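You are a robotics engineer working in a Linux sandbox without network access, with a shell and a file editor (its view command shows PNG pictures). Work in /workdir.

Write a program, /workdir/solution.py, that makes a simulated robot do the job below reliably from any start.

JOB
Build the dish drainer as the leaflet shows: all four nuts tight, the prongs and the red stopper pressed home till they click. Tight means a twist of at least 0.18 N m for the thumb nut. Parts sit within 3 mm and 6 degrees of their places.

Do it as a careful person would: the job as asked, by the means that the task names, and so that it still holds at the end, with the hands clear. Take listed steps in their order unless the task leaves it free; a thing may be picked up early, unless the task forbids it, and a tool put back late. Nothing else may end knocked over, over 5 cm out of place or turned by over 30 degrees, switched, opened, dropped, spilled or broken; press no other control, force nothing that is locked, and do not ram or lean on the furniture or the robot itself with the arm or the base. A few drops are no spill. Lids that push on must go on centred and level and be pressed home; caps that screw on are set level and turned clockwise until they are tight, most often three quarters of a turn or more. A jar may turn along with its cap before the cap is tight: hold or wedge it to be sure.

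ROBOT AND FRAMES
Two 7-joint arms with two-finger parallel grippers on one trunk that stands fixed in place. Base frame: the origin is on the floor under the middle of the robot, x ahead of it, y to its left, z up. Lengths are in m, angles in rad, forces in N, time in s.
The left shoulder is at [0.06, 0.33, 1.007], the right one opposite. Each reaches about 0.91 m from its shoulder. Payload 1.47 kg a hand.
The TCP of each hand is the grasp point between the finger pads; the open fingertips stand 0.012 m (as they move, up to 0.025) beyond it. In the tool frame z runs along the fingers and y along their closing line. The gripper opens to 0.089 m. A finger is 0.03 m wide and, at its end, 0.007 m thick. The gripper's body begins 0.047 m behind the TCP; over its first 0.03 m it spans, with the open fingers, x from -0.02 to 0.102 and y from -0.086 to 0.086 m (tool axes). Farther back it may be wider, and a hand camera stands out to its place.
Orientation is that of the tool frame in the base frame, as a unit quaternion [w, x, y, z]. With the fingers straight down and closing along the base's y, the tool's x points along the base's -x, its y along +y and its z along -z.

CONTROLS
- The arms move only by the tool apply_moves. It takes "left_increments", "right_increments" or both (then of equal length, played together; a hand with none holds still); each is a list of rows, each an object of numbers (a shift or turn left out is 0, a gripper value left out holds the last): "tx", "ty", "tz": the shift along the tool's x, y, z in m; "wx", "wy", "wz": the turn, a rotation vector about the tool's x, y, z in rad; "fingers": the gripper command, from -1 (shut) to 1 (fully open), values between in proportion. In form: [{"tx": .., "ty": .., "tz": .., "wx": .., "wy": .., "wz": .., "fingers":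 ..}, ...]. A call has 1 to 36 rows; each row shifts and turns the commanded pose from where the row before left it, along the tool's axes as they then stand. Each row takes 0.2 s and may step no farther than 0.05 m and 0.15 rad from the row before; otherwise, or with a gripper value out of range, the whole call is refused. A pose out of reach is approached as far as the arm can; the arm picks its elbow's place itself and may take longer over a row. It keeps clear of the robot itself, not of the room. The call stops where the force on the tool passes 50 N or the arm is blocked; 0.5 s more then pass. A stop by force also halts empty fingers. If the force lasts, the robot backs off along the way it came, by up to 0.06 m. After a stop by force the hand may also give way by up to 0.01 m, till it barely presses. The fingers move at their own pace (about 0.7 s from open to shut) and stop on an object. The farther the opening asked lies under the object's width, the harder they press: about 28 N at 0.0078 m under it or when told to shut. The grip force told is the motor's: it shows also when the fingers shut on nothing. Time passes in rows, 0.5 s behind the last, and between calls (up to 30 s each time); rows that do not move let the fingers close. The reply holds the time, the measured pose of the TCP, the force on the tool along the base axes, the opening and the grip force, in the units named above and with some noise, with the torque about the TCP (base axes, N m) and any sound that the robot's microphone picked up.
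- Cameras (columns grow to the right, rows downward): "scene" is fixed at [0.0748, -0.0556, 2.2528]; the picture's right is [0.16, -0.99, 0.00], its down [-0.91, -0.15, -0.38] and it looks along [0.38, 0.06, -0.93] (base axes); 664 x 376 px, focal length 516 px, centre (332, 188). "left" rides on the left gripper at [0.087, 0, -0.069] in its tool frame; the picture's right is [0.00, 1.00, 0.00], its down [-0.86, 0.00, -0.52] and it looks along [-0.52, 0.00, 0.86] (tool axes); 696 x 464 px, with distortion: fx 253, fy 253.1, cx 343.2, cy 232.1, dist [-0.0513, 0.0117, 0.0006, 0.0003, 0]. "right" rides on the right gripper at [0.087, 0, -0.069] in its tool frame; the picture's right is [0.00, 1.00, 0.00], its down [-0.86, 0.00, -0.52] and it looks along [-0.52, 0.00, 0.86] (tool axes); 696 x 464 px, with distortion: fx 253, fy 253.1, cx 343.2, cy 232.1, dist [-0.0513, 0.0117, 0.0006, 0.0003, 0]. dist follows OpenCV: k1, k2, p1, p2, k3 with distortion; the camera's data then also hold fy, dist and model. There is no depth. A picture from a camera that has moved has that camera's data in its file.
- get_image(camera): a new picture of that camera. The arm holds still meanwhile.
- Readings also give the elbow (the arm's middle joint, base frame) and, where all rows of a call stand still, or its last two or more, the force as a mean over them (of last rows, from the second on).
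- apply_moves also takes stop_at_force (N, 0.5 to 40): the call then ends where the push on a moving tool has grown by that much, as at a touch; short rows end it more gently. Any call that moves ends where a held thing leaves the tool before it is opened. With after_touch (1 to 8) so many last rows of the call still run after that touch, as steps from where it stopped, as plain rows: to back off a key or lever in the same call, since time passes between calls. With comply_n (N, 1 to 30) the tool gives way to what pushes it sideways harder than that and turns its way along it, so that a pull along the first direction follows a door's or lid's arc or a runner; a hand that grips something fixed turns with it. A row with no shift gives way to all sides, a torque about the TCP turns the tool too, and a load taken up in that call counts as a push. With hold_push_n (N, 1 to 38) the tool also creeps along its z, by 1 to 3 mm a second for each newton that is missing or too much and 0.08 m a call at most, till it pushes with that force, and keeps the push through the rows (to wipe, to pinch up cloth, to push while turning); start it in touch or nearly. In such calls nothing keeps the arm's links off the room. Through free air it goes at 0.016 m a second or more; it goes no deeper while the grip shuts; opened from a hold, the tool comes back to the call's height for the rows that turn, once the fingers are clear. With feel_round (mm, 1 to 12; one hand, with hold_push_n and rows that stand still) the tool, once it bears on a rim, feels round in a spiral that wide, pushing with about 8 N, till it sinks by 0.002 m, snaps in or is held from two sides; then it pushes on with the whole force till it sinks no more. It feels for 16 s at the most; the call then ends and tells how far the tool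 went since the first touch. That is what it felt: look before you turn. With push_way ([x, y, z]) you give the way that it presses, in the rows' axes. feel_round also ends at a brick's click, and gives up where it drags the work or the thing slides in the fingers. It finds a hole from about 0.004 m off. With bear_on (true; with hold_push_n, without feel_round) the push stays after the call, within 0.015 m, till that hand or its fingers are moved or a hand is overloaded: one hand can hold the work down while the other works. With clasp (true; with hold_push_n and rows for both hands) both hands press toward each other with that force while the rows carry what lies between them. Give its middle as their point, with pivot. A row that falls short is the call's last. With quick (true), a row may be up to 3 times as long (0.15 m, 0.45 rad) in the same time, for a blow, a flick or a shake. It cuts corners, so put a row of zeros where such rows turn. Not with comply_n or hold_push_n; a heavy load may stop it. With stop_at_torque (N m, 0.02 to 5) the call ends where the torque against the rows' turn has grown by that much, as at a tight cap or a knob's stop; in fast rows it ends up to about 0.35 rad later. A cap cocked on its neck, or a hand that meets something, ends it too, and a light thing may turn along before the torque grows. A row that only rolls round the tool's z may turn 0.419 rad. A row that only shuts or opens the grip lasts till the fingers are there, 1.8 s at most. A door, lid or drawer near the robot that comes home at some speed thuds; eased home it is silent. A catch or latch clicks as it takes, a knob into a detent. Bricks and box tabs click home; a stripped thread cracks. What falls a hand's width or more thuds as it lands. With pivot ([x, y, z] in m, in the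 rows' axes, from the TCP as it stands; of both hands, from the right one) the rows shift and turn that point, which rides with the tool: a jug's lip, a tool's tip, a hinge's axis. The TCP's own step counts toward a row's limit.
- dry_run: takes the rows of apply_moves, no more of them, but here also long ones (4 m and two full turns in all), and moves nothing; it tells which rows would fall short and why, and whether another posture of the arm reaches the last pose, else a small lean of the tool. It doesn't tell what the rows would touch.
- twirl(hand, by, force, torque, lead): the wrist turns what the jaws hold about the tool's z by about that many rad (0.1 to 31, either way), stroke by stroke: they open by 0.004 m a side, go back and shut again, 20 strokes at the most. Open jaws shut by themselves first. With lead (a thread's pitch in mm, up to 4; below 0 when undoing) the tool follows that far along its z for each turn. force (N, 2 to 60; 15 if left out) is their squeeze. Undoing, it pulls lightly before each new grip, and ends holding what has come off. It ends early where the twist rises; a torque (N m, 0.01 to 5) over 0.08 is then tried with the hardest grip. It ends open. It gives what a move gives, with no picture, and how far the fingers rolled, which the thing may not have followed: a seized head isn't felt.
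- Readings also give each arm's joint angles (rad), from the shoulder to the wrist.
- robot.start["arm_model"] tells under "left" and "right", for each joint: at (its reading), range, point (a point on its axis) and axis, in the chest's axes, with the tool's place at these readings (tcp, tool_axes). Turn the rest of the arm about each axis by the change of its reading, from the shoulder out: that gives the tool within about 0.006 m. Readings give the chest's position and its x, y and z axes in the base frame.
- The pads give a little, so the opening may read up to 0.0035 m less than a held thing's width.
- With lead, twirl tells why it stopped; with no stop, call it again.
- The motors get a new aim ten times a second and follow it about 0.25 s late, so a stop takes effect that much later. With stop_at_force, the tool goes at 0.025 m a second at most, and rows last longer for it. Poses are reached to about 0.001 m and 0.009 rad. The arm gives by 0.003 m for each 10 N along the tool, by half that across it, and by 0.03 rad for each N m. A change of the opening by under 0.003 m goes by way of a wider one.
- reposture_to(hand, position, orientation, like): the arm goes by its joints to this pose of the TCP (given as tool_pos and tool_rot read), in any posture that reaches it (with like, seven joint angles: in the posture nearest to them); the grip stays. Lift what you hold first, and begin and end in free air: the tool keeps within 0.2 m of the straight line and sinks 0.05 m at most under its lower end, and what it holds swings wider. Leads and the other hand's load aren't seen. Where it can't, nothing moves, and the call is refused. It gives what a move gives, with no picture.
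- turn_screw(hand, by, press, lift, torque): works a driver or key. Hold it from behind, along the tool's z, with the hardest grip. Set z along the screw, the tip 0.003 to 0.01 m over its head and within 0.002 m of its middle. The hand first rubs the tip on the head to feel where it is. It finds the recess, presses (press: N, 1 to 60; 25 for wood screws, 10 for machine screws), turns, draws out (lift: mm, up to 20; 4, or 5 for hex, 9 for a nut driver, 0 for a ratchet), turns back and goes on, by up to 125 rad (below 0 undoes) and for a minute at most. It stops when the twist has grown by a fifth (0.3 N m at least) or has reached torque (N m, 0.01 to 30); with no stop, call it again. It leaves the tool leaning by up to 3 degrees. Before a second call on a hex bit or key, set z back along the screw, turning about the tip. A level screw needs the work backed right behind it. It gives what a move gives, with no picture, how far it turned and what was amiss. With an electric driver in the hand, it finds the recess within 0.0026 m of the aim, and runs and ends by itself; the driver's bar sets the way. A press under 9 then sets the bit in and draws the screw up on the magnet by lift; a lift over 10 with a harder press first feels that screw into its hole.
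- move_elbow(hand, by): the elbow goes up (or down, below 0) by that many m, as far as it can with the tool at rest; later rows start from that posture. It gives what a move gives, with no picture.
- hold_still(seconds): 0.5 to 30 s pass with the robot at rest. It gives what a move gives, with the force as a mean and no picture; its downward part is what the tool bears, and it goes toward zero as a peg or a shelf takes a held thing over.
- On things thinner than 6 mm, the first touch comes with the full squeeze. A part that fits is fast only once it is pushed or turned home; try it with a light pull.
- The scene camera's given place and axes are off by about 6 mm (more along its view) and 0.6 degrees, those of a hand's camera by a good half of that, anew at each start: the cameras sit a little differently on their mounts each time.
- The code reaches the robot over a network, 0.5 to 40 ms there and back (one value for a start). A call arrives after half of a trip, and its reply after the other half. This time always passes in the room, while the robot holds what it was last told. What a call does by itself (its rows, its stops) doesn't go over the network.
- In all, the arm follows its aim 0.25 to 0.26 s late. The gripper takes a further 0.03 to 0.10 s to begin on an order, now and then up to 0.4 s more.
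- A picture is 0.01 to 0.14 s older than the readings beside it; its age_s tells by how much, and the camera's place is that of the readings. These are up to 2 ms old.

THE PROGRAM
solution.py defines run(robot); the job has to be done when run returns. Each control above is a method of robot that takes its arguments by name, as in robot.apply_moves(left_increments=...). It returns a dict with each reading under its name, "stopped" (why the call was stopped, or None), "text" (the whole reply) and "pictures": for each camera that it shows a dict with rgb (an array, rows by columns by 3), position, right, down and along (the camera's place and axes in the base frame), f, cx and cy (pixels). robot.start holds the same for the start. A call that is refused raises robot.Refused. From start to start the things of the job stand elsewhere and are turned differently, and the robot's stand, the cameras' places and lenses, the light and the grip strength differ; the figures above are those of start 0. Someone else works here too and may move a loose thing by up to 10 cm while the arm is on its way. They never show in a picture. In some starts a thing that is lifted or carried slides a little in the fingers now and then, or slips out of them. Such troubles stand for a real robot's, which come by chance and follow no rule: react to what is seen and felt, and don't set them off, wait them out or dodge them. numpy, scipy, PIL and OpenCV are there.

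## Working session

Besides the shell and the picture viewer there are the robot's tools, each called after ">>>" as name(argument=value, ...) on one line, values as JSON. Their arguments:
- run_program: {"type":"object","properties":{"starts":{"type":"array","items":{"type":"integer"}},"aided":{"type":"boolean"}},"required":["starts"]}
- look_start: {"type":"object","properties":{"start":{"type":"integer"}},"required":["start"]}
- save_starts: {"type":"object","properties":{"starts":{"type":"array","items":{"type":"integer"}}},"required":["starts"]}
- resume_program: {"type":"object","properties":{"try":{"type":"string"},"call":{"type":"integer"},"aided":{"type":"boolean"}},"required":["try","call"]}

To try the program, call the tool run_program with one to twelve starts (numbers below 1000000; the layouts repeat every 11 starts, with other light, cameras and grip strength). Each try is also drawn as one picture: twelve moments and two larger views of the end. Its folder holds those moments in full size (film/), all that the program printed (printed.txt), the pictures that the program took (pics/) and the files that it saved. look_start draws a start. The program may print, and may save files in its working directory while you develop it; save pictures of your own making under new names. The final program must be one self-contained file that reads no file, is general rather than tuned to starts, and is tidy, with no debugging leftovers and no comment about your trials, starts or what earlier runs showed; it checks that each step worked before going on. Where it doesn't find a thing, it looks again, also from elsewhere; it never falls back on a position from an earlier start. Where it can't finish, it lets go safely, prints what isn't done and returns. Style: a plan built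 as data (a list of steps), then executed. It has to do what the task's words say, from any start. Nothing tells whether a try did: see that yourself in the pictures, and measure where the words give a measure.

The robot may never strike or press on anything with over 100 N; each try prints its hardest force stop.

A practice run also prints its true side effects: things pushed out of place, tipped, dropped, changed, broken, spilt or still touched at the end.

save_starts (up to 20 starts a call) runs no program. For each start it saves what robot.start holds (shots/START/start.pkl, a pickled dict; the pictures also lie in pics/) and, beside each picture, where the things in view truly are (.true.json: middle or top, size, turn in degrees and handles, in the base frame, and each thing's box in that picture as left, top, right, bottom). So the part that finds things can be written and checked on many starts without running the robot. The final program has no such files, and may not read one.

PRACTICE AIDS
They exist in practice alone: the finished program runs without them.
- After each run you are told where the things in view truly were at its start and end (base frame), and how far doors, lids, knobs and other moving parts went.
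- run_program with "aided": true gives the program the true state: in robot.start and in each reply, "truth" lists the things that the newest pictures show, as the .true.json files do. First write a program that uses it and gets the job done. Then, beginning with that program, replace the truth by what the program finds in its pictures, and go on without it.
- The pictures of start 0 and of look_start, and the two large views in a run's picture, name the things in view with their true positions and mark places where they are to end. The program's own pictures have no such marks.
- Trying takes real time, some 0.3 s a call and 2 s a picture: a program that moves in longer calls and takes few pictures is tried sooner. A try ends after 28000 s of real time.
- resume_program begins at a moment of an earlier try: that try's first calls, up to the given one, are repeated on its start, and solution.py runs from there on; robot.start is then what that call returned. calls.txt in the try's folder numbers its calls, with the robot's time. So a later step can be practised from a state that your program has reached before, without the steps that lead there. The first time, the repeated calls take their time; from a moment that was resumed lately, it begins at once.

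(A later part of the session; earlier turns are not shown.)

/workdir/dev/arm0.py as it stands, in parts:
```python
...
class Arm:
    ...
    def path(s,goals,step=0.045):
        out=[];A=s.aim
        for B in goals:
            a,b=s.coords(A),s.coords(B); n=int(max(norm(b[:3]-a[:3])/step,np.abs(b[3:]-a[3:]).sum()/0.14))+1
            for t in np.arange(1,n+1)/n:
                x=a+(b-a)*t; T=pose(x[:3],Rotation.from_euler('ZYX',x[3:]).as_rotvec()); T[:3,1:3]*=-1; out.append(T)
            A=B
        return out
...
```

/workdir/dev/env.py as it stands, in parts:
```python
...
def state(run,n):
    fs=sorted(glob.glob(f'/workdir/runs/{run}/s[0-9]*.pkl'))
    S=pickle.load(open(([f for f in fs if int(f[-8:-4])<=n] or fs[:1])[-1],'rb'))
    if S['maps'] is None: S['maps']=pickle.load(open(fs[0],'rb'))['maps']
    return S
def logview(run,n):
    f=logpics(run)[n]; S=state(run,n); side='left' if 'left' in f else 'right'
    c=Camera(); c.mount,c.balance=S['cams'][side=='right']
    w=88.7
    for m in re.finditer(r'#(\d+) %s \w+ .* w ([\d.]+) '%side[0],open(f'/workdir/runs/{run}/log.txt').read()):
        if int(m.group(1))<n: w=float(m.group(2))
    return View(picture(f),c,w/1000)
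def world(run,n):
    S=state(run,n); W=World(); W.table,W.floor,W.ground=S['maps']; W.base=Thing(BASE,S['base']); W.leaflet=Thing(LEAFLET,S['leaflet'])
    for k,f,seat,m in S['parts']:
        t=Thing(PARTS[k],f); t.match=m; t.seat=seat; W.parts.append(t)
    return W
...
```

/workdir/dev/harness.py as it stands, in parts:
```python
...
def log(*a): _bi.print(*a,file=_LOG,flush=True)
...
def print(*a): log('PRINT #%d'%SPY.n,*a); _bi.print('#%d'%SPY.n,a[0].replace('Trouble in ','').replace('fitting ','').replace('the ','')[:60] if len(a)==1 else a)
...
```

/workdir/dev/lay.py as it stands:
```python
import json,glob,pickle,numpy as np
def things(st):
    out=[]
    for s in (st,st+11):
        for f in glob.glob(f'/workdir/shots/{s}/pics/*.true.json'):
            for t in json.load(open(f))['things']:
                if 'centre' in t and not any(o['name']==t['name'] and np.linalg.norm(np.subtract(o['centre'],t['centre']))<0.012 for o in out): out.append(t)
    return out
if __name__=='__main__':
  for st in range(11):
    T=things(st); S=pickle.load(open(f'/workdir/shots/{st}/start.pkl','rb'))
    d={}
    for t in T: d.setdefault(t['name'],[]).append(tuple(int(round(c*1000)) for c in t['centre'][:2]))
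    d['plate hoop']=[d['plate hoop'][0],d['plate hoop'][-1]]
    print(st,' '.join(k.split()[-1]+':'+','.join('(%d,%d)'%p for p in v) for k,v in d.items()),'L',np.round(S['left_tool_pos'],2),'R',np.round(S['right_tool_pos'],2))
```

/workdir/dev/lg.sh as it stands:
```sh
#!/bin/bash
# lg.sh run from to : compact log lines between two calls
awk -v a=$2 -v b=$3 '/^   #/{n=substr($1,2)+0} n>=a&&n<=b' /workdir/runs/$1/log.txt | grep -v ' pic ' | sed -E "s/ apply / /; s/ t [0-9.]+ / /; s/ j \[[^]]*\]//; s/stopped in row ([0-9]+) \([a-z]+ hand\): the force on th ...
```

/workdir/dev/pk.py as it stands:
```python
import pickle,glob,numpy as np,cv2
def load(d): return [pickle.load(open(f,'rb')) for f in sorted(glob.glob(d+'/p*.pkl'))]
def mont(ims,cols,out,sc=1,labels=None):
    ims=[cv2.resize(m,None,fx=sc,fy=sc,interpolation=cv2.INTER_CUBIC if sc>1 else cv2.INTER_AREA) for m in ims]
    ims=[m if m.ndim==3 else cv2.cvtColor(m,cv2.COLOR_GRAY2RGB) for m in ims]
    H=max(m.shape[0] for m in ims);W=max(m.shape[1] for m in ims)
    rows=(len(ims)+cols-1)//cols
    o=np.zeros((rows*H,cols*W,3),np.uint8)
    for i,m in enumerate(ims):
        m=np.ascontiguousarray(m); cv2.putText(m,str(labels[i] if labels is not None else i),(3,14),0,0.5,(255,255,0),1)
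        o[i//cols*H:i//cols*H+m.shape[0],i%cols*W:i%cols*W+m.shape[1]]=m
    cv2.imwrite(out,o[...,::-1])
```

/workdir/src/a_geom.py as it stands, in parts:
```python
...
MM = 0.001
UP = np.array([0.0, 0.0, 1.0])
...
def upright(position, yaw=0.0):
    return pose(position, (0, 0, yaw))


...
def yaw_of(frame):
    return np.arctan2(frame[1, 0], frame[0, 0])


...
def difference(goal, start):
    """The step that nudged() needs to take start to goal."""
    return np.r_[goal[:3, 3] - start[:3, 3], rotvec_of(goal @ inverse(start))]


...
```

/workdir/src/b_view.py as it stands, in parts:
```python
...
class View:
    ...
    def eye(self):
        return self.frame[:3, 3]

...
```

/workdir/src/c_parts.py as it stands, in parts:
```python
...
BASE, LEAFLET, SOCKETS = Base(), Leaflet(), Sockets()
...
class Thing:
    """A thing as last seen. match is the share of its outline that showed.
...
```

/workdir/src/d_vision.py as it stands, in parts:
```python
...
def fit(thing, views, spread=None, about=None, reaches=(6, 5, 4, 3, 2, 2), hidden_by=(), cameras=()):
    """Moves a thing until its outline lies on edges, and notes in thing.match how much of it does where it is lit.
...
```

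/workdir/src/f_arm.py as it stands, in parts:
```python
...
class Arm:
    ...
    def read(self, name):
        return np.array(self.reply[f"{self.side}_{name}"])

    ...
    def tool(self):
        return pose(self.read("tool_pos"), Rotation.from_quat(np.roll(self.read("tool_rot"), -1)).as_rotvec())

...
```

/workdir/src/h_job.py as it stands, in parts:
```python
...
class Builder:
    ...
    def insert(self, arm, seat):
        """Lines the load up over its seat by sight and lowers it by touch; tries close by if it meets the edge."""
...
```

```bash
cd /workdir; cp -r src bak/c8; cat > dev/fin.py <<'E'
import sys,glob,re,numpy as np
from numpy import array
for f in sorted(glob.glob(f'/workdir/runs/{sys.argv[1]}_*/log.txt')):
    L=[l for l in open(f) if l.startswith('  FINAL')]
    if not L: print(f[14:26],'-'); continue
    T=eval(L[-1][8:]); print(f[14:26],'hoops',sorted([(p[0],t) for n,p,t in T if n=='hoop']),'other tilt',[(n,t) for n,p,t in T if n!='hoop' and t>0],'cups',[p for n,p,t in T if n=='cup'],open(f).read()[-18:].strip()[:10])
E
python dev/fin.py 019; dev/lg.sh 019_start188 1010 1126 200 | grep -v "check_base" | head -150
```

```text
019_start188 hoops [(-111, 0), (-80, 1), (-50, 1), (-21, 0), (9, 0), (34, 8)] other tilt [] cups [[127, 72, 52], [127, -9, 52]] 826.425689
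019_start189 hoops [(-112, 1), (-82, 0), (-54, 2), (-22, 1), (8, 0), (39, 0)] other tilt [] cups [[126, 74, 52], [127, -10, 52]] 3171.02512
019_start190 hoops [(-111, 0), (-81, 0), (-51, 0), (-21, 0), (8, 1), (38, 1)] other tilt [] cups [[127, 72, 52], [127, -9, 52]] 003.932390
019_start191 hoops [(-112, 0), (-81, 0), (-51, 0), (-21, 0), (8, 0), (38, 1)] other tilt [] cups [[127, 73, 52], [127, -9, 52]] 395.477488
019_start192 hoops [(-112, 0), (-82, 0), (-51, 0), (-21, 0), (8, 0), (38, 0)] other tilt [] cups [[126, 73, 52], [127, -9, 52]] 950.261422
019_start193 hoops [(-111, 0), (-81, 0), (-51, 1), (-22, 1), (10, 0), (39, 1)] other tilt [] cups [[127, 73, 52], [127, -9, 52]] 3473.27490
019_start194 hoops [(-112, 0), (-82, 1), (-52, 0), (-22, 0), (9, 1), (38, 0)] other tilt [] cups [[127, 73, 52], [126, -10, 52]] 498.928219
019_start195 -
019_start196 hoops [(-110, 0), (-81, 1), (-52, 2), (-20, 0), (10, 1), (41, 0)] other tilt [] cups [[128, 73, 52], [127, -10, 52]] 801.864358
019_start197 hoops [(-111, 1), (-81, 1), (-50, 0), (-21, 2), (10, 0), (39, 0)] other tilt [] cups [[128, 71, 52], [127, -11, 52]] 917.918007
019_start198 hoops [(-111, 1), (-81, 1), (-51, 0), (-22, 1), (8, 1), (38, 1)] other tilt [] cups [[127, 72, 52], [126, -10, 52]] 094.619369
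 #1010 l 1 [533.1 31.3 840. ] F [0.2, -0.6, -0.8] Tz -0.04 w 15.5 28.4 
 #1011 l 1 [533.3 30.2 838.9] F [0.6, 0.3, 0.1] Tz -0.01 w 15.5 28.0 
 #1012 l 13 [532.6 30.6 823.1] F [-0.7, 0.4, 0.4] Tz 0.01 w 15.5 27.4 {force': 4} STOP r11 {'heard': 'snap'}
 #1013 l 1 [532.7 30.7 824.2] F [0.0, 0.4, 0.0] Tz 0.03 w 25.3 0.0 
 #1014 l 3 [532. 31.2 894.3] F [0.6, 0.2, 0.3] Tz -0.02 w 25.3 0.1 
> look_around
 seated prong True m1.00 [-0.1 -0.2 0. 0.8 0.1 -0. ]
 truth []
 #1016 l 5 [472. 167.2 952.9] F [-0.6, 0.1, -0.8] Tz -0.04 w 25.3 0.0 
 #1017 l 7 [ 380.4 370.1 1040.3] F [-0.2, 0.8, 1.0] Tz 0.01 w 25.3 0.0 
 #1018 r 4 [ 474. -290. 991.3] F [-0.2, 0.9, -0.5] Tz 0.02 w 14.3 0.1 
 #1019 r 7 [ 657.3 -129.7 893.2] F [-0.6, 0.4, 0.2] Tz -0.01 w 14.3 0.0 
> look_around
 seated hoop True m0.95 [ -0.2 -1.1 -0. -123.3 2.6 -2.3]
 #1021 r 2 [ 657. -120.1 893.2] F [-0.7, -0.7, 0.9] Tz 0.01 w 14.3 0.2 
 #1022 r 5 [ 656.5 -120.5 872.2] F [0.4, 0.2, -0.1] Tz 0.0 w 14.3 0.0 {force': 4} 
 #1023 r 3 [ 656.8 -129. 874.6] F [0.2, 0.0, 0.0] Tz 0.0 w 8.8 0.0 
 #1024 r 1 [ 656.4 -128.6 874.2] F [-0.1, 0.8, 7.7] Tz 0.0 w 8.8 0.0 
 #1025 r 20 [ 655.6 -130.1 867.6] F [-0.9, 0.1, 0.1] Tz -0.44 w 9.2 15.8 {torque': 0.1} STOP r14 
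 #1026 r 1 [ 655.5 -129.6 867.7] F [0.5, -0.2, -0.2] Tz 0.0 w 15.1 0.1 
 #1027 r 2 [ 654.9 -129.9 891.8] F [-0.1, 0.8, -0.2] Tz -0.04 w 15.1 0.1 
> look_around
 seated hoop True m0.97 [ -0. -0.7 -0.1 -29. 2.1 1.9]
 truth [(' hoop', [38, 28, 67], 0, 1)]
 #1029 r 3 [653.5 -99.8 892.7] F [-0.1, -0.3, -0.2] Tz -0.02 w 15.1 0.1 
> look_around
 seated hoop True m0.95 [ -0.1 -1. -0. -123.6 1.6 -1.8]
 #1031 r 2 [653.5 -90.4 891.3] F [-0.6, -0.7, 0.4] Tz 0.02 w 15.1 0.0 
 #1032 r 5 [652.9 -90.8 868.2] F [0.5, -0.3, 0.2] Tz -0.01 w 15.1 0.0 {force': 4} 
 #1033 r 3 [653.4 -99.9 870.4] F [-0.2, -1.3, 0.0] Tz 0.02 w 7.4 0.0 
 #1034 r 1 [654.2 -99.8 868.5] F [0.4, 0.3, -0.3] Tz 0.0 w 7.4 0.0 
 #1035 r 20 [ 654.8 -100.1 867.4] F [0.2, 0.3, -0.9] Tz -0.07 w 9.3 3.1 {torque': 0.1} STOP r12 
 #1036 r 1 [ 654.8 -100.1 867.4] F [-0.3, -0.3, -0.1] Tz -0.01 w 14.2 0.1 
 #1037 r 2 [654.8 -98.9 890.1] F [-0.5, -0.3, 0.8] Tz 0.0 w 14.2 0.1 
> look_around
 seated hoop True m0.92 [ -0.8 -1.2 0.1 -126.6 -9.3 -1.2]
PRINT #1038 Trouble in straightening hoop 5: the hoop still leans
> recover
 #1039 r 3 [ 653.7 -100. 890.5] F [0.0, -1.1, 0.7] Tz 0.01 w 14.2 0.1 
> look_around
 seated hoop True m0.95 [ 0.1 -1.4 -0.1 -129.3 1.8 -3.8]
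 #1041 r 2 [653.4 -90.4 889.7] F [-0.5, 0.4, 0.1] Tz -0.02 w 14.2 0.0 
 #1042 r 5 [653.6 -90.2 867.8] F [-0.1, 0.2, 0.1] Tz -0.04 w 14.2 0.1 {force': 4} 
 #1043 r 3 [ 655.2 -100.2 870.3] F [0.2, 0.4, 0.0] Tz 0.01 w 7.2 0.0 
 #1044 r 1 [ 654.1 -100.1 868.1] F [0.3, -0.2, 0.9] Tz 0.0 w 7.2 0.0 
 #1045 r 20 [ 653.1 -100.2 867.6] F [0.1, -0.3, 0.6] Tz -0.09 w 8.9 3.6 {torque': 0.1} STOP r11 
 #1046 r 1 [ 653. -100.2 867.5] F [-0.7, -0.1, 0.4] Tz -0.01 w 14.3 0.1 
 #1047 r 2 [652.6 -99.3 890.1] F [0.8, -0.5, -0.1] Tz 0.01 w 14.3 0.1 
> look_around
 seated hoop True m0.88 [-0.1 -0.7 -0.1 -0.9 -0.7 3.4]
 truth [(' hoop', [9, 27, 67], 1, 0)]
 #1049 r 3 [651.9 -70.7 891. ] F [0.3, 1.6, -0.3] Tz 0.02 w 14.3 0.2 
> look_around
 seated hoop True m0.90 [ -0.4 -1. -0. -125.1 5.7 -2.8]
 #1051 r 2 [651. -61.2 890.6] F [0.3, 0.7, -0.4] Tz 0.01 w 14.3 0.0 
 #1052 r 5 [653.2 -60. 868.5] F [-0.4, -1.0, 0.5] Tz 0.0 w 14.3 0.0 {force': 4} 
 #1053 r 3 [653.3 -70.1 870.6] F [0.0, 1.6, -0.6] Tz 0.0 w 8.5 0.1 
 #1054 r 1 [652.9 -69.9 867.2] F [-0.1, 0.1, 0.2] Tz 0.02 w 8.5 0.0 
 #1055 r 20 [652.7 -70.6 866.7] F [0.7, 0.0, 0.0] Tz -0.38 w 8.5 14.0 {torque': 0.1} STOP r12 
 #1056 r 1 [652.7 -70.6 866.7] F [0.6, -0.5, 1.0] Tz -0.01 w 15.2 0.0 
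 #1057 r 2 [652.9 -70.5 890.1] F [0.3, -0.1, -0.5] Tz -0.01 w 15.2 0.0 
> look_around
 seated hoop True m0.90 [-0.1 -0.3 -0. 6.3 1.5 3.7]
 truth [(' hoop', [-21, 27, 67], 1, 0)]
 #1059 r 2 [650.9 -38.9 889. ] F [-0.6, 0.0, -0.3] Tz 0.01 w 15.2 0.0 
> look_around
 seated hoop True m0.97 [ 0.1 -1.2 -0.1 -130.9 1.4 -4.5]
 #1061 r 2 [651.2 -29.7 889.5] F [-0.5, 0.0, -0.2] Tz 0.02 w 15.2 0.1 
 #1062 r 5 [651.4 -29.6 867. ] F [0.4, -0.4, -0.4] Tz -0.01 w 15.2 0.1 {force': 4} 
 #1063 r 3 [651.8 -40.6 869.3] F [0.2, -0.6, -0.1] Tz 0.02 w 8.3 0.2 
 #1064 r 1 [651.4 -40.6 866.8] F [-0.2, 0.2, -0.6] Tz 0.0 w 8.3 0.1 
 #1065 r 20 [651.2 -40.3 868.5] F [-0.4, -0.1, 0.6] Tz -0.46 w 9.1 15.9 {torque': 0.1} STOP r13 
 #1066 r 1 [651.2 -40.3 868.5] F [-0.6, -0.8, 0.1] Tz 0.0 w 14.9 0.0 
 #1067 r 2 [650.9 -40.7 890.4] F [0.2, 0.9, 0.8] Tz -0.01 w 14.9 0.1 
> look_around
 seated hoop True m0.93 [ -0.8 -1.1 0. -127.3 -7.9 -1.8]
PRINT #1068 Trouble in straightening hoop 3: the hoop still leans
> recover
 #1069 r 3 [650.9 -41.5 890.3] F [-0.5, -0.4, 0.2] Tz 0.01 w 14.9 0.0 
> look_around
 seated hoop True m0.92 [ -0.6 -0.9 0. -124.9 -0.6 -1.1]
 #1071 r 2 [649.6 -31.8 890.4] F [0.0, -0.8, -0.4] Tz -0.01 w 14.9 0.1 
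 #1072 r 5 [650.7 -31.6 867.9] F [0.1, -0.5, -0.5] Tz -0.04 w 14.9 0.1 {force': 4} 
 #1073 r 3 [651.8 -40.5 869.1] F [0.4, 0.2, 0.1] Tz -0.01 w 7.6 0.0 
 #1074 r 1 [651.7 -40.6 867.5] F [-0.1, 0.4, -0.3] Tz 0.0 w 7.6 0.0 
 #1075 r 20 [651.4 -41. 868.6] F [0.5, -0.3, 0.2] Tz -0.12 w 9.5 2.6 {torque': 0.1} STOP r13 
 #1076 r 1 [651.4 -41. 868.5] F [0.6, 0.5, 0.2] Tz -0.04 w 14.5 0.0 
 #1077 r 2 [651.9 -40.8 891.1] F [0.1, -0.4, 0.1] Tz 0.01 w 14.5 0.1 
> look_around
 seated hoop True m0.89 [-0.5 -0.3 -0.1 10.2 -8.2 3.1]
 truth [(' hoop', [-50, 26, 67], 0, 1)]
 #1079 r 3 [650.3 -10.2 889.6] F [0.8, 0.0, 0.3] Tz -0.01 w 14.5 0.1 
> look_around
 seated hoop True m0.92 [ -0.6 -1.2 -0. -128. 2.5 -2.5]
 #1081 r 2 [649.4 -1.2 889.5] F [0.9, -0.2, 0.5] Tz 0.02 w 14.5 0.1 
 #1082 r 5 [650.2 -1.8 867.4] F [1.0, 0.0, -0.2] Tz -0.02 w 14.5 0.2 {force': 4} 
 #1083 r 3 [651.3 -11.2 870. ] F [-0.2, 0.1, 0.2] Tz -0.01 w 7.8 0.1 
 #1084 r 1 [650.6 -10.2 867.2] F [-0.5, -0.8, 0.0] Tz 0.04 w 7.8 0.2 
 #1085 r 20 [649.9 -10. 867.2] F [0.3, -0.5, 0.5] Tz -0.11 w 9.6 3.3 {torque': 0.1} STOP r13 
 #1086 r 1 [649.9 -10. 867.2] F [0.3, 0.0, 0.1] Tz 0.0 w 14.8 0.0 
 #1087 r 2 [650.9 -11.4 891.3] F [0.0, 0.5, 0.3] Tz 0.01 w 14.8 0.0 
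> look_around
 seated hoop True m0.89 [-0.5 -0.3 -0.1 9.8 -4.2 2.3]
 truth [(' hoop', [-80, 26, 67], 0, 0)]
 #1089 r 3 [649.9 19.1 891.2] F [-0.9, -0.5, -0.8] Tz 0.03 w 14.8 0.1 
> look_around
 seated hoop True m0.92 [ -0. -1. -0.2 -126.9 3.8 -3.1]
 #1091 r 2 [649.4 28.5 890.7] F [0.1, 0.4, 0.5] Tz -0.01 w 14.8 0.0 
 #1092 r 5 [649.5 29.7 867. ] F [0.4, 0.1, 0.4] Tz 0.0 w 14.8 0.0 {force': 4} 
 #1093 r 3 [650.1 19.3 870.2] F [1.0, 0.6, -0.3] Tz -0.05 w 7.6 0.1 
 #1094 r 1 [649.3 19.1 867.2] F [0.9, 0.0, 0.1] Tz -0.01 w 7.6 0.0 
 #1095 r 20 [649.4 19.5 868.1] F [-0.3, 0.4, 0.0] Tz -0.06 w 9.5 3.3 {torque': 0.1} STOP r13 
 #1096 r 1 [649.4 19.5 868.1] F [0.0, 0.1, 0.3] Tz -0.03 w 14.6 0.0 
 #1097 r 2 [649.3 19.1 889.3] F [0.1, 0.5, 0.2] Tz 0.04 w 14.6 0.0 
> look_around
 seated hoop True m0.90 [ 0.3 -0. -0.2 6.7 0.7 4.7]
 truth [(' hoop', [-111, 27, 67], 1, 0)]
> look_around
> look_around
 #1099 r 2 [651.4 7.3 898.3] F [-0.4, 0.2, 0.7] Tz 0.03 w 88.8 0.0 
 #1100 r 7 [663.8 -55.8 945.6] F [0.8, -0.8, 0.3] Tz -0.01 w 88.8 0.1 
 #1101 r 7 [ 674.1 -121.5 991.3] F [0.1, 1.3, 0.3] Tz -0.01 w 88.8 0.1 
 #1102 r repos 0 [ 674.2 -121.7 991.6] F [-0.8, -0.6, -0.3] Tz 0.03 w 88.8 0.1 {'position': [0.6741, -0.1215, 0.9913], 'orientation': [-0.042, 0.579, 0.814, 0.028], 'like': [0.28421765960872275, 0.707
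 #1104 r 6 [ 656.1 -131.3 982.9] F [-0.7, -0.5, 0.3] Tz 0.0 w 88.8 0.2 
 #1105 r 7 [ 636.7 -144.1 970.9] F [-0.6, 0.5, 0.4] Tz 0.01 w 88.8 0.0 
 #1107 r 6 [ 650. -101.3 982.2] F [0.0, 0.0, 0.2] Tz -0.02 w 88.8 0.2 
 #1108 r 7 [666.6 -49. 998.3] F [-0.5, -1.1, 0.4] Tz -0.01 w 88.8 0.0 
 #1110 r 5 [654.9 -46.8 990.2] F [-0.2, 0.3, 1.1] Tz -0.02 w 88.8 0.0 
 #1111 r 7 [637.9 -44. 978.6] F [-0.2, -0.5, 0.4] Tz -0.06 w 88.8 0.0 
 #1112 r repos 0 [637.8 -43.6 978.9] F [0.1, 0.6, 0.2] Tz 0.03 w 88.8 0.1 {'position': [0.6379, -0.044, 0.9786], 'orientation': [0.102, 0.837, -0.509, 0.171], 'like': [0.6255710945957759, 0.689, 0.0, 
 seated rail True m0.72 [ 0.6 0.2 0.1 11. -0.3 2. ]
 seated rail True m0.83 [ 0.2 -0.3 0.1 -30.1 -10.3 -1.5]
 seated hoop True m0.87 [ 0.1 0.2 0.1 19.3 0.4 4.6]
 seated hoop True m0.86 [-0.2 -0.2 -0.1 9.7 6.8 4.7]
 seated hoop True m0.95 [ 0. -0.3 0.2 11.5 -6.8 1.8]
 seated hoop True m0.93 [ 0.2 -1.8 -0.1 -134.5 1.7 -5.7]
 seated hoop True m0.97 [ 0.5 -0.2 0.2 6. -0.3 5.7]
 seated green cup True m0.60 [ 0.2 -0.1 -0.1 -0.8 -5.6 0.1]
 seated pink cup True m0.79 [ 0.3 0.8 -0.2 -4.1 -6.4 -0.2]
 seated prong True m0.99 [ 0.1 0. 0.1 11.9 1.4 0. ]
 seated prong True m0.99 [ 0.2 -0.1 0.1 10.4 9.2 0.1]
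 seated prong True m1.00 [-0.2 -0.1 0. 0.9 -0.3 0.1]
 seated stopper True m0.98 [ 0.6 -0.2 0.2 2.7 7. 0. ]
 seated nut True m0.89 [ 0. -0.1 0.1 -1. 1.5 -0. ]
 seated nut False m0.00 [-1.6 -0.2 2.4 -0.9 -6.9 -0.1]
 seated nut True m0.83 [ 0.3 0.6 0.1 -0.2 -1.9 0.1]
 seated nut True m0.87 [ 0.3 -0. 0.1 -0.4 1.9 -0.1]
 seated hoop True m0.96 [-0.2 -0.2 -0.2 3.2 13.1 4.1]
 seated nut True m0.76 [ 0.4 0.2 0. -2.6 -0.6 -0. ]
 FINAL [('base', [0, 0, 24], 0), ('rail', [-36, 82, 28], 0), ('rail', [-36, -28, 28], 0), ('hoop', [9, 27, 67], 0), ('hoop', [34, 27, 67], 8), ('hoop', [-111, 28, 67], 0), ('hoop', [-80, 26, 67], 1), 
```

```bash
cd /workdir; dev/lg.sh 019_start188 1114 1126 150 | grep -v "check_base"; for r in runs/019_*; do echo -n "${r:14} "; awk '/stop_at_torque.: 0.1}/ && / w [0-9]\.| w 10\./{for(i=1;i<=NF;i++) if($i=="Tz") t=$(i+1); f=1} /seated hoop/&&f{gsub(/[\[\]]/," "); printf "%s:%d ", t, $8; f=0}' $r/log.txt; echo -n " | insp "; tac $r/log.txt | awk '/FINAL/{f=1} f&&/seated hoop True/{gsub(/[\[\]]/," "); printf "%d ", $8} f&&/look_around/{exit}'; echo; done
```

```text
 #1114 r 6 [646. -83.4 938.3] F [-0.2, 0.0, -0.2] Tz 0.0 w 14.4 0.0 
 #1115 r 7 [ 654.7 -130. 889.3] F [0.8, 0.1, 0.1] Tz 0.02 w 14.4 0.1 
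> look_around
 seated hoop True m0.90 [ -0.5 -1. -0.1 -124.2 6.5 -4. ]
 #1117 r 2 [ 654.3 -120.6 889.6] F [0.6, 0.3, -0.6] Tz 0.0 w 14.4 0.1 
 #1118 r 5 [ 654.9 -120.1 868. ] F [-0.5, 0.0, 1.5] Tz 0.01 w 14.4 0.1 {force': 4} STOP r5 
 #1119 r 3 [ 655.5 -130.5 869.4] F [0.8, 0.8, 0.3] Tz 0.03 w 8.8 0.1 
 #1120 r 1 [ 654.3 -129.7 867.3] F [0.3, -0.8, -0.1] Tz -0.01 w 8.8 0.1 
 #1121 r 20 [ 655.1 -130. 867.5] F [0.2, -0.2, 0.1] Tz -0.48 w 8.8 15.2 {torque': 0.1} STOP r13 
 #1122 r 1 [ 655.2 -130.1 867.5] F [0.1, -0.1, -0.5] Tz 0.0 w 14.3 0.2 
 #1123 r 2 [ 654.8 -130.6 888.8] F [0.2, 0.3, -0.4] Tz 0.01 w 14.3 0.0 
> look_around
 seated hoop True m0.85 [ 0.3 -0.4 -0.1 4.4 4.6 4.8]
 truth [(' hoop', [39, 28, 67], 1, 0)]
 #1125 r 4 [ 563.2 -212. 938.3] F [0.0, -0.4, -0.7] Tz -0.02 w 14.3 0.0 
 #1126 r 7 [ 383.5 -373.1 1043.2] F [-0.1, -0.1, 0.5] Tz 0.04 w 14.3 0.1 
PRINT #1126 The dish drainer is built.
real 3826.4256892204285
188 -0.44:-29 -0.07:-126 -0.09:0 -0.38:6 -0.46:-127 -0.12:10 -0.11:9 -0.06:6 -0.48:4  | insp 3 6 -134 11 9 19 
189 -0.43:2 -0.08:6 -0.46:11 -0.07:-37 -0.04:4 -0.09:14  | insp -34 -1 14 5 3 22 
190 -0.37:-10 -0.09:-13 -0.37:0 -0.14:-8 -0.07:-1 -0.13:-6  | insp -9 -6 -19 -6 -1 7 
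191 -0.41:-15 -0.43:-4 -0.11:1 -0.06:-3 -0.08:3 -0.08:-2  | insp -15 2 -6 0 -11 -17 
192 -0.44:9 -0.48:8 -0.07:8 -0.07:8 -0.42:6 -0.1:4  | insp 4 -1 7 4 -7 2 
193 -0.44:-12 -0.08:-2 -0.1:-12 -0.43:6 -0.12:-5 -0.04:-3  | insp -16 14 -10 17 -5 9 
194 -0.37:-7 -0.43:25 -0.44:1 -0.11:3 -0.45:11 -0.36:9  | insp 17 -8 12 2 -3 21 
195  | insp 
196 -0.4:5 -0.09:-19 -0.09:-5 -0.48:-32 -0.06:-15 -0.08:0 -0.12:-12  | insp 14 -26 -7 -43 -15 -3 
197 -0.09:-3 -0.45:5 -0.11:-14 -0.11:0 -0.12:-13 -0.09:-9  | insp -21 -34 9 -8 -4 -11 
198 -0.42:-18 -0.43:-15 -0.44:-9 -0.48:0 -0.09:15 -0.1:18  | insp 0 0 -17 12 18 -18 
```

```bash
cd /workdir; dev/lg.sh 019_start188 634 652 130; echo; dev/lg.sh 019_start189 552 560 130; echo; dev/lg.sh 019_start196 664 671 130; echo; grep -h -B1 -E "apply 1 .* w 1[45]\.[0-9] " runs/019_start19[02]/log.txt | grep "stop_at_force': 4}" | sed -E "s/ j \[[^]]*\]//; s/stopped in row ([0-9]+).*/r\1/" | cut -c1-130 | head -14
```

```text
 #634 r 6 [651.7 16.9 884.2] F [0.5, 0.4, -1.4] Tz 0.01 w 4.9 25.6 {force': 3.5} 
 #635 r 5 [651.6 16.9 884.1] F [-0.2, 0.3, -0.8] Tz 0.0 w 4.9 25.3 
 fit check_load hoop m0.97 [ -0.1 1.2 -0.6 -15.1 0.1 0.2] [650.9 18.3 787.2]
 inhand hoop err(tool) [ 2. -0.8 -5.8] tilt 1 est 0.8
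 fit check_base base m0.95 [ 0.1 -0.1 0. 0. 0. -0.1] [626.5 -92.4 740. ]
 fit line_up sockets m0.96 [ 0. -0.2 0. 0. 0. -2.8] [626.6 -92.6 740. ]
 #637 r 1 [651.2 18.1 880.8] F [0.1, 0.6, -0.1] Tz 0.03 w 4.9 25.8 
 #638 r 1 [651.4 17.6 878.8] F [-1.3, 1.0, -0.5] Tz -0.01 w 4.9 26.0 
 #639 r 1 [652. 17.4 875.5] F [0.4, -0.5, -0.5] Tz -0.01 w 4.9 25.1 
 #640 r 12 [652.3 17.6 867.1] F [1.3, 1.0, 0.5] Tz 0.03 w 4.9 25.4 {force': 4} STOP r8 
 #641 r 6 [652.8 17.7 883.3] F [0.5, 0.0, -0.2] Tz 0.0 w 4.9 26.2 {force': 3.5} 
 #642 r 5 [652.6 17.8 882.9] F [0.9, -0.2, 1.0] Tz 0.0 w 4.9 25.9 
 fit check_load hoop m0.95 [ 0.2 0.6 -0.3 -5.3 2.8 0.3] [651.4 19.4 786.2]
 inhand hoop err(tool) [ 2.3 -0.9 -5.8] tilt 1 est 0.5
 fit check_base base m0.94 [-0.1 -0. 0. 0. 0. 0.4] [626.4 -92.4 740. ]
 fit line_up sockets m0.97 [ 0.1 -0.2 0. 0. 0. -2.7] [626.5 -92.6 740. ]
 #644 r 1 [650. 18. 881.3] F [0.2, -0.7, -0.3] Tz 0.01 w 4.9 26.3 
 #645 r 1 [650.6 17.3 877.2] F [-0.6, -0.4, -0.2] Tz 0.0 w 4.9 25.3 
 #646 r 1 [650.1 18.3 876.2] F [0.3, 0.4, -0.3] Tz 0.01 w 4.9 26.0 
 #647 r 13 [649.9 18.2 854.1] F [-1.0, -0.5, 3.1] Tz -0.01 w 4.9 25.9 {force': 4} 
PRINT #647 Trouble in fitting hoop 1 of 6: the hoop met nothing at its place
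> recover
 #648 r 7 [650.8 18.4 871.3] F [0.4, 0.4, -0.5] Tz -0.01 w 4.9 25.6 {force': 3.5} 
 #649 r 5 [650.7 18.4 871. ] F [0.0, 0.1, 0.6] Tz -0.03 w 4.9 26.2 
> set_down
 #650 r 4 [650.7 17.2 961.8] F [-0.9, 0.7, 0.4] Tz 0.01 w 4.9 25.9 
 #651 r 3 [668.3 -67.5 963.8] F [0.1, 0.5, -0.7] Tz 0.02 w 4.9 25.3 
 #652 r 7 [ 719.9 -323.3 960.9] F [-0.3, -0.4, -0.2] Tz 0.02 w 4.9 25.9 

 fit check_load hoop m0.89 [ 0.5 -2.7 0.5 31. 6.5 -0.2] [558.4 108.7 867.7]
 SLIDE hoop [ 0.5 -2.7 0.5 30.9 6.6 -0.1]
 inhand hoop err(tool) [-0.1 -1.2 -8.5] tilt 4 est 1.9
 fit check_base base m0.95 [0.3 0.4 0. 0. 0. 1.5] [529.4 55.3 740. ]
 fit line_up sockets m0.98 [0.2 0.8 0. 0. 0. 3.4] [529.6 56. 740. ]
 #553 r 9 [559.5 102.5 884.3] F [-0.4, 0.5, -0.8] Tz 0.01 w 4.5 25.4 {force': 8} 
 fit check_load hoop m0.96 [-1.2 -1.6 0.1 15.3 2.2 -0.1] [558.3 107.4 787.5]
 inhand hoop err(tool) [ 1. -0.5 -8.9] tilt 2 est 0.8
 fit check_base base m0.80 [ 0. -0.2 0. 0. 0. -1.1] [529.4 55.1 740. ]
 fit line_up sockets m0.89 [0.2 1.1 0. 0. 0. 4.3] [529.6 56.2 740. ]
 #555 r 1 [561. 102.4 881.4] F [0.0, -0.7, 0.0] Tz 0.01 w 4.5 25.8 
 #556 r 1 [560.3 101.7 877.6] F [-0.1, 0.3, 0.5] Tz -0.02 w 4.5 25.6 
 #557 r 1 [561.1 101.9 875.8] F [-1.0, 0.0, -0.3] Tz -0.02 w 4.5 25.8 
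 #558 r 12 [561.3 101.7 852.4] F [0.2, -0.1, 0.2] Tz 0.0 w 4.5 26.2 {force': 4} 
PRINT #558 Trouble in fitting hoop 3 of 6: the hoop met nothing at its place
> recover
 #559 r 7 [561.5 101.8 872.5] F [-0.1, -0.2, -0.1] Tz 0.03 w 4.5 25.6 {force': 3.5} 
 #560 r 5 [561.4 101.7 872. ] F [0.1, 0.8, -0.7] Tz 0.01 w 4.5 26.5 
> set_down

 fit check_load hoop m0.96 [-0.3 -2.5 0.4 26. 9.9 -0. ] [618.9 142.6 866.5]
 SLIDE hoop [-0.3 -2.5 0.4 26.1 9.9 -0. ]
 inhand hoop err(tool) [ 0.3 -1. -6.8] tilt 3 est 1.9
 fit check_base base m0.95 [0.2 0.1 0. 0. 0. 0.1] [598. 58.3 740. ]
 fit line_up sockets m1.00 [ 0.5 -0. 0. 0. 0. 4.1] [598.4 58.3 740. ]
 #665 r 9 [617.5 136.9 885.7] F [0.6, -0.1, -0.8] Tz 0.0 w 4.7 25.0 {force': 8} 
 fit check_load hoop m0.99 [-0.2 -0.7 -0. 9.3 5.5 0.3] [619.3 142.4 787.5]
 inhand hoop err(tool) [ -4.7 -25.6 32.1] tilt 8 est 0.9
 fit check_base base m0.92 [-0.1 -0.1 0. 0. 0. 0.2] [597.9 58.1 740. ]
 fit line_up sockets m0.98 [ 0.4 -0.1 0. 0. 0. 4.3] [598.3 58.1 740. ]
 #667 r 1 [616.6 136. 882.3] F [-0.3, -0.1, -1.2] Tz -0.04 w 4.7 25.7 
 #668 r 1 [617. 138.1 880.7] F [-0.7, 0.3, -0.3] Tz -0.02 w 4.7 25.1 
 #669 r 1 [617.6 136.9 876.5] F [-0.2, 0.7, -0.3] Tz 0.0 w 4.7 25.8 
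 #670 r 12 [617.6 136.3 855.3] F [0.2, 0.5, 0.2] Tz -0.02 w 4.7 25.9 {force': 4} 
PRINT #670 Trouble in fitting hoop 2 of 6: the hoop met nothing at its place
> recover
 #671 r 7 [616.6 136.6 873.8] F [0.3, -0.4, -0.4] Tz -0.03 w 4.7 26.0 {force': 3.5} 

   #522 r apply 12 t 807.7 [364.1  10.  862.4] F [-0.4, 0.1, 0.7] Tz -0.01 w 4.5 23.7 {'stop_at_force': 4} STOP r11
   #550 r apply 12 t 843.6 [401.2  14.4 857.1] F [0.6, -0.5, -0.1] Tz 0.0 w 5.0 23.1 {'stop_at_force': 4} STOP r12
   #576 r apply 13 t 877.5 [433.5  17.1 860.9] F [-0.3, -0.4, 0.2] Tz 0.02 w 4.9 23.1 {'stop_at_force': 4} STOP r11
   #604 r apply 12 t 913.7 [463.4  20.8 860.5] F [0.3, -0.6, 0.6] Tz 0.07 w 4.9 22.9 {'stop_at_force': 4} STOP r11
   #632 r apply 13 t 949.6 [494.   23.8 861.6] F [0.2, 0.6, 0.3] Tz 0.08 w 4.8 22.8 {'stop_at_force': 4} STOP r11
   #659 r apply 12 t 985.5 [514.4  25.8 857.1] F [0.9, -0.2, 0.7] Tz -0.03 w 4.7 22.6 {'stop_at_force': 4} STOP r12
   #499 r apply 13 t 775.2 [582.7 166.9 860.4] F [-0.3, 0.7, 1.4] Tz -0.02 w 4.5 25.7 {'stop_at_force': 4} STOP r13
   #523 r apply 13 t 806.1 [586.6 136.1 860.5] F [-1.1, 0.5, 0.5] Tz 0.03 w 4.6 25.6 {'stop_at_force': 4} STOP r10
   #547 r apply 12 t 836.6 [585.4 107.4 861.1] F [0.6, 0.1, 0.2] Tz 0.0 w 4.6 25.7 {'stop_at_force': 4} STOP r12
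   #571 r apply 13 t 865.8 [587.9  77.8 859.3] F [-0.9, 0.1, 0.1] Tz 0.0 w 4.9 26.1 {'stop_at_force': 4} STOP r11
   #594 r apply 13 t 893.5 [589.3  48.1 859.7] F [-1.6, -0.2, 1.0] Tz 0.01 w 5.1 26.2 {'stop_at_force': 4} STOP r12
   #616 r apply 13 t 920.3 [590.1  17.1 861.2] F [-0.5, 0.0, -0.5] Tz -0.01 w 4.8 25.6 {'stop_at_force': 4} STOP r11
```

```bash
cd /workdir; dev/lg.sh 019_start195 68 100 150; echo ......; dev/lg.sh 019_start194 78 96 150
```

```text
 fit sighted rail m0.96 [ 0.5 -0.2 0. 0. 0. -1.1] [544.7 356.8 744. ]
 #69 l 10 [542.5 356.9 792.1] F [-0.4, -0.4, -0.6] Tz -0.02 w 42.2 0.0 {force': 8} 
 fit sighted rail m0.96 [-1.1 0.3 0. 0. 0. 2.4] [543.6 357.1 744. ]
 #71 l 1 [545.2 356.4 789. ] F [-0.6, 0.4, 0.7] Tz -0.04 w 42.2 0.0 
 #72 l 5 [544.2 356.1 772.2] F [0.3, 0.5, -0.4] Tz 0.01 w 42.2 0.1 {force': 5} 
 #73 l 1 [544.5 356. 772.5] F [0.2, 0.0, -0.4] Tz 0.01 w 22.1 27.7 
 #74 l 11 [544.7 356.4 801.9] F [0.3, 0.4, -0.4] Tz 0.01 w 22.1 27.5 {force': 3.5} 
 #75 l 5 [544.6 356.4 801.5] F [0.4, 0.3, -1.1] Tz 0.03 w 22.1 27.9 
> insert
 #76 l 4 [543.6 356.4 894.3] F [-0.1, 0.5, -0.5] Tz 0.0 w 22.1 28.1 
 #77 l 7 [608. 222.2 894.7] F [0.0, 0.5, -1.3] Tz -0.02 w 22.1 28.2 
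 #78 l 7 [672.3 88.7 894.3] F [0.2, -0.2, -1.1] Tz -0.03 w 22.1 28.4 
 #79 l repos 0 [672. 88.6 894.6] F [0.6, 0.4, -0.1] Tz -0.02 w 22.1 28.2 {'position': [0.6723, 0.0887, 0.8943], 'orientation': [0.002, 0.713, -0.702, 
 fit check_load rail m0.98 [ 0.4 -1.3 -0.7 0.2 0.9 -0. ] [673.3 89.1 866.8]
 inhand rail err(tool) [1.1 1.3 0.8] tilt 0 est 0.3
 fit check_base base m0.74 [-0.4 0.5 0. 0. 0. 3.1] [592.5 53.5 740. ]
 #81 l 7 [673. 90.4 827.9] F [0.0, -0.6, -0.9] Tz -0.04 w 22.1 27.0 {force': 8} 
 fit check_load rail m0.98 [ 0.2 0.3 -0.7 -0. 2.2 1.2] [674. 90.6 800.8]
 inhand rail err(tool) [0.6 1. 1.8] tilt 0 est 0.5
 fit check_base base m0.52 [-0.7 2.2 0. 0. 0. 7.3] [591.7 55.8 740. ]
 #83 l 1 [671.8 93. 823. ] F [-0.3, 0.5, -1.1] Tz -0.01 w 22.1 28.1 
 #84 l 1 [671.3 93.5 822.6] F [0.4, -0.2, 0.0] Tz 0.01 w 22.1 28.5 
 #85 l 1 [671.6 93.6 818.4] F [0.4, -0.8, -0.6] Tz -0.02 w 22.1 28.0 
 #86 l 20 [672.4 93.7 817.4] F [0.1, -0.5, -0.6] Tz -0.01 w 22.1 27.7 {force': 4} STOP r4 
 #87 l 4 [671.7 94. 826.9] F [-0.7, -0.1, -0.8] Tz -0.01 w 22.1 27.9 {force': 3.5} 
 #88 l 5 [671.7 94. 826.8] F [-0.4, -0.3, -0.5] Tz -0.05 w 22.1 27.9 
 fit check_load rail m0.98 [ 0.3 0.1 0.1 -0. 2.6 0.5] [672.7 94.1 799.6]
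 inhand rail err(tool) [0.1 0.7 1.6] tilt 0 est 0.2
 fit check_base base m0.59 [-0.7 -0.4 0. 0. 0. -7.9] [591.1 55.4 740. ]
 #90 l 1 [671.9 93.8 824.3] F [-0.7, -0.6, -0.5] Tz 0.02 w 22.1 27.1 
 #91 l 1 [671.5 92.4 821. ] F [-0.7, 0.4, -0.8] Tz 0.0 w 22.1 27.3 
 #92 l 1 [671.6 92.7 819.9] F [0.2, 0.0, -0.8] Tz 0.0 w 22.1 27.7 
 #93 l 21 [672.2 92.5 817.4] F [-0.7, 0.5, 2.3] Tz 0.08 w 22.1 28.2 {force': 4} STOP r4 
 #94 l 4 [671.7 92.7 827.5] F [-0.1, 0.1, -0.4] Tz 0.0 w 22.1 27.8 {force': 3.5} 
 #95 l 5 [671.6 92.8 827.4] F [-0.2, 0.8, -0.3] Tz 0.01 w 22.1 28.4 
 fit check_load rail m0.99 [-0.6 -0.1 0.3 0.1 -3.1 -0.1] [672.6 93.5 799.9]
 inhand rail err(tool) [0.4 1.6 0.9] tilt 0 est 0.1
 fit check_base base m0.59 [-0. -0.1 0. 0. 0. -1. ] [591. 55.3 740. ]
 #97 l 1 [672.4 92.2 824.9] F [0.5, 0.2, -1.2] Tz -0.03 w 22.1 27.9 
 #98 l 1 [672.3 92.2 821.5] F [-0.9, 0.1, -1.2] Tz 0.0 w 22.1 28.0 
 #99 l 1 [673.1 91.7 819.9] F [0.2, 0.2, -0.3] Tz -0.01 w 22.1 27.6 
 #100 l 21 [673.5 91.6 817.5] F [-0.5, 0.7, 1.3] Tz 0.02 w 22.1 27.7 {force': 4} STOP r5 
......
 #78 l 1 [392.8 354.6 772.7] F [0.5, 0.3, -0.5] Tz 0.0 w 21.8 28.0 
 #79 l 11 [393.1 355.6 802.4] F [-0.3, -0.1, -1.0] Tz -0.03 w 21.8 27.8 {force': 3.5} 
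 #80 l 5 [393.1 355.5 802.3] F [0.1, -0.3, -0.1] Tz -0.02 w 21.8 28.0 
> insert
 #81 l 4 [392.1 357.1 892.5] F [-0.9, 0.2, -0.8] Tz 0.01 w 21.8 27.1 
 #82 l 7 [460.1 229.5 892.8] F [-0.7, 1.0, -0.7] Tz -0.03 w 21.8 27.7 
 #83 l 7 [527.9 102.1 893.7] F [0.5, -0.6, -1.5] Tz -0.03 w 21.8 27.6 
 fit check_load rail m0.98 [ 0.1 -0.1 -0.5 0.1 -1.9 1.6] [528. 100.1 865.4]
 inhand rail err(tool) [0.1 0. 0.4] tilt 0 est 0.2
 fit check_base base m0.89 [0.2 0.1 0. 0. 0. 1.2] [448.5 62.4 740. ]
 #85 l 7 [528.5 101.5 828.2] F [-0.3, -0.2, -1.0] Tz 0.06 w 21.8 28.3 {force': 8} 
 fit check_load rail m0.98 [ 0.2 0. 0.1 -0.1 2.5 1.3] [528.6 99.4 799.9]
 inhand rail err(tool) [ 0.3 -0.4 -0.1] tilt 0 est 0.2
 fit check_base base m0.94 [-0. 0.7 0. 0. 0. 0.6] [448.5 63.1 740. ]
 #87 l 1 [528.5 103. 825.1] F [-0.1, -1.0, -1.8] Tz 0.01 w 21.8 27.7 
 #88 l 1 [530. 102.9 822.3] F [0.2, 0.0, -1.2] Tz 0.02 w 21.8 28.2 
 #89 l 1 [529.3 104. 820.9] F [0.1, 1.0, -1.6] Tz -0.02 w 21.8 27.9 
 #90 l 21 [530.4 102.4 816.7] F [-1.4, 0.6, -0.2] Tz -0.01 w 21.8 27.4 {force': 4} STOP r5 
 #91 l 4 [530.6 104.1 828.5] F [-0.6, 0.0, -0.5] Tz 0.0 w 21.8 28.1 {force': 3.5} 
 #92 l 5 [530.6 104.2 828.4] F [-0.2, -0.8, -1.6] Tz 0.0 w 21.8 28.0 
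PRINT #92 Trouble in fitting rail 1 of 2: the rail wouldn't go into its place
> recover
 #93 l 7 [529.8 103.4 847.7] F [0.2, 1.4, -1.8] Tz 0.02 w 21.8 28.2 {force': 3.5} 
 #94 l 5 [529.9 103.5 847.4] F [0.8, -0.4, -0.4] Tz 0.04 w 21.8 27.7 
> set_down
 #95 l 3 [529.9 104.5 894. ] F [-0.2, -0.5, -0.7] Tz -0.01 w 21.8 28.2 
 #96 l 7 [462.1 231.3 893.1] F [-0.3, 0.5, -1.2] Tz 0.02 w 21.8 27.7 
```

```bash
cd /workdir; grep -h "inhand hoop" runs/019*/log.txt | sed -E 's/.*\[ *[-0-9.]+ +[-0-9.]+ +([-0-9.]+) *\].*/\1/' | awk '{printf "%.0f\n",$1}' | sort -n | uniq -c | tr '\n' ' '; ls runs/019_start195/d0* | head -5; grep -h "fit check_base" runs/019*/log.txt | awk '{print substr($4,1,4)}' | sort | uniq -c; for r in runs/019*; do echo -n "${r:14}:"; grep -c "check_base base m0.[0-6]" $r/log.txt | tr '\n' ' '; done; grep -E "fit (survey|find_base)" runs/019_start195/log.txt
```

```text
      1 -9       1 -8       4 -7      10 -6       1 -5       4 -2      54 -1      31 -0       5 0       2 12       1 16       2 31       8 32       7 33       6 34 runs/019_start195/d0082_base.jpg
runs/019_start195/d0089_base.jpg
runs/019_start195/d0096_base.jpg
runs/019_start195/d0103_base.jpg
runs/019_start195/d0110_base.jpg
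      9 m0.5
     28 m0.6
     18 m0.7
    165 m0.8
    704 m0.9
     28 m1.0
188:0 189:0 190:0 191:0 192:0 193:0 194:0 195:37 196:0 197:0 198:0   fit find_base base m0.56 [-3.1  1.5  0.   0.   0.   8.2] [592.9  53.5 740. ]
  fit find_base base m0.90 [  1.    1.4   0.    0.    0.  -10.6] [593.   53.4 740. ]
  fit find_base base m0.34 [  4.    0.9   0.    0.    0.  -28. ] [564.  384.9 740. ]
  fit find_base base m0.35 [ -1.8  -0.8   0.    0.    0.  -38.5] [562.2 387.2 740. ]
  fit survey leaflet m0.75 [3.5 0.1 0.  0.  0.  2.1] [783.5  -3.9 740. ]
  fit survey base m0.89 [-0.1 -0.4  0.   0.   0.   0.8] [592.9  53.  740. ]
```

View /workdir/runs/019_start195/d0082_base.jpg

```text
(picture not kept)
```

```bash
cd /workdir; cat > tmp/b.py <<'E'
import sys; sys.path.insert(0,'dev')
from env import *
for run in sys.argv[1:]:
    txt=open(f'runs/{run}/log.txt').read()
    ns=[int(m) for m in re.findall(r'#(\d+) pic \w+\n  fit check_load rail',txt)][:4]
    W=world(run,ns[0]); print(run,'mounts',[difference(c[0],np.eye(4))*1000 for c in state(run,0)['cams']])
    for n in ns:
        v=logview(run,n); rail=Thing(RAIL,upright(v.tool[:3,3]-0.027*UP,yaw_of(v.tool)))
        a=fit(Thing(BASE,W.base.frame),[v],0.4*BASE.spread,None,(4,3,2,2),[rail])
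        b=fit(Thing(BASE,W.base.frame),[v],np.array([2*MM,2*MM,2*MM,.01,.01,.02]),None,(6,5,4,3,2,2),[rail])
        print('  ',n,'m%.2f'%a.match,difference(a.frame,W.base.frame)*1000,'free m%.2f'%b.match,difference(b.frame,W.base.frame)*1000)
E
python tmp/b.py 019_start195 019_start194 019_start192 019_start190 019_start189; grep -E "^   #(6[0-9]|5[0-9]) pic" runs/019_start195/log.txt | head -0; cat runs/019_start195/pics/$(ls runs/019_start195/pics | grep left.json | tail -1)
```

```text
019_start195 mounts [array([-3.16,  4.49,  1.28,  6.15,  5.57,  0.31]), array([-3.77,  3.94, -6.63, -4.41, 11.62,  6.52])]
   80 m0.74 [-0.43  0.52  0.    0.    0.    3.11] free m0.93 [ 0.48 -0.2   1.22 -3.25  1.02  4.15]
   82 m0.52 [ 0.3   3.47  0.    0.    0.   21.13] free m0.94 [ 1.03  0.36  1.71 -3.42  3.86  5.18]
   89 m0.60 [ 0.26  3.46  0.    0.    0.   19.72] free m0.96 [ 0.87  0.39  1.6  -2.71  2.81  4.71]
   96 m0.57 [ 0.23  3.45  0.    0.    0.   19.87] free m0.94 [ 0.91  0.27  1.57 -2.02  2.92  4.44]
019_start194 mounts [array([0.65, 3.11, 8.36, 3.22, 4.  , 0.56]), array([-2.39, -3.98,  7.49,  2.69,  0.83,  2.1 ])]
   84 m0.89 [0.17 0.06 0.   0.   0.   1.2 ] free m0.93 [-0.07  0.96 -0.33 -2.71 -0.28  3.32]
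   86 m0.94 [0.16 0.78 0.   0.   0.   1.78] free m0.94 [ 0.19  1.21 -0.22 -1.01  1.98  3.05]
   117 m0.90 [ 0.   -0.06  0.    0.    0.    1.02] free m0.94 [-0.2   0.6  -0.25 -2.06 -0.29  2.58]
   119 m0.94 [-0.04  0.81  0.    0.    0.    2.67] free m0.94 [-0.    1.   -0.14 -0.51  1.56  3.03]
019_start192 mounts [array([ 2.34,  1.86, -0.3 ,  3.16, -6.81,  2.67]), array([ 2.5 ,  0.04, -1.77,  0.74,  5.6 , -3.  ])]
   80 m0.88 [-0.31  0.12  0.    0.    0.   -0.79] free m0.89 [-0.34  0.18  0.25 -0.67 -2.62 -0.29]
   82 m0.96 [-0.18  0.56  0.    0.    0.    0.92] free m0.94 [-0.23  1.09  0.08 -2.67  0.31  1.84]
   104 m0.98 [ 0.24  0.17  0.    0.    0.   -0.77] free m0.98 [ 0.13  0.19 -0.2  -2.31 -3.42 -0.73]
   106 m0.93 [ 0.01 -0.    0.    0.    0.   -0.79] free m0.99 [ 0.29  0.01  0.51 -2.14  4.14 -0.55]
019_start190 mounts [array([ 2.36,  0.16, -9.58,  0.5 , -0.82, -5.46]), array([ 2.14,  1.25, -4.21,  0.55,  3.58,  0.16])]
   80 m0.98 [-0.1  -0.39  0.    0.    0.   -0.09] free m0.98 [-0.04 -0.29 -0.18 -3.42  0.97 -0.94]
   82 m0.97 [-0.02 -0.59  0.    0.    0.    0.98] free m0.99 [ 0.56 -0.22 -0.29 -6.55  0.32 -1.65]
   101 m0.95 [-0.24 -0.09  0.    0.    0.    0.53] free m0.95 [-0.24 -0.07  0.1  -0.58  0.45  0.6 ]
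   103 m0.95 [ 0.02 -0.15  0.    0.    0.    0.44] free m1.00 [-0.05  0.5   0.59 -9.03 -0.54  0.87]
019_start189 mounts [array([ 3.37,  1.73, -0.88, -2.3 , -1.67,  1.36]), array([-1.32,  2.83, -4.53,  5.96, -0.41,  1.98])]
   80 m0.85 [ 0.12 -0.36  0.    0.    0.   -1.2 ] free m0.85 [ 0.21 -0.47  0.16 -0.42  0.09 -1.02]
   82 m0.96 [0.08 0.63 0.   0.   0.   1.87] free m0.95 [ 0.2   0.4   0.06 -0.85  2.37  0.04]
   103 m0.93 [ 0.57 -0.1   0.    0.    0.   -0.22] free m0.93 [ 0.66  0.25  0.07 -1.06  1.62 -0.23]
   105 m0.99 [ 0.15 -0.01  0.    0.    0.   -0.74] free m1.00 [ 0.21 -0.01  0.18 -1.95  0.66 -0.44]
{"position": [0.5549, 0.1493, 1.1548], "right": [-0.9973, -0.0734, 0.0021], "down": [-0.0684, 0.9388, 0.3377], "along": [-0.0267, 0.3367, -0.9412], "f": 253.0, "cx": 343.2, "cy": 232.1, "fy": 253.1, "dist": [-0.0513, 0.0117, 0.0006, 0.0003, 0], "model": "radial", "age_s": 0.126}
```

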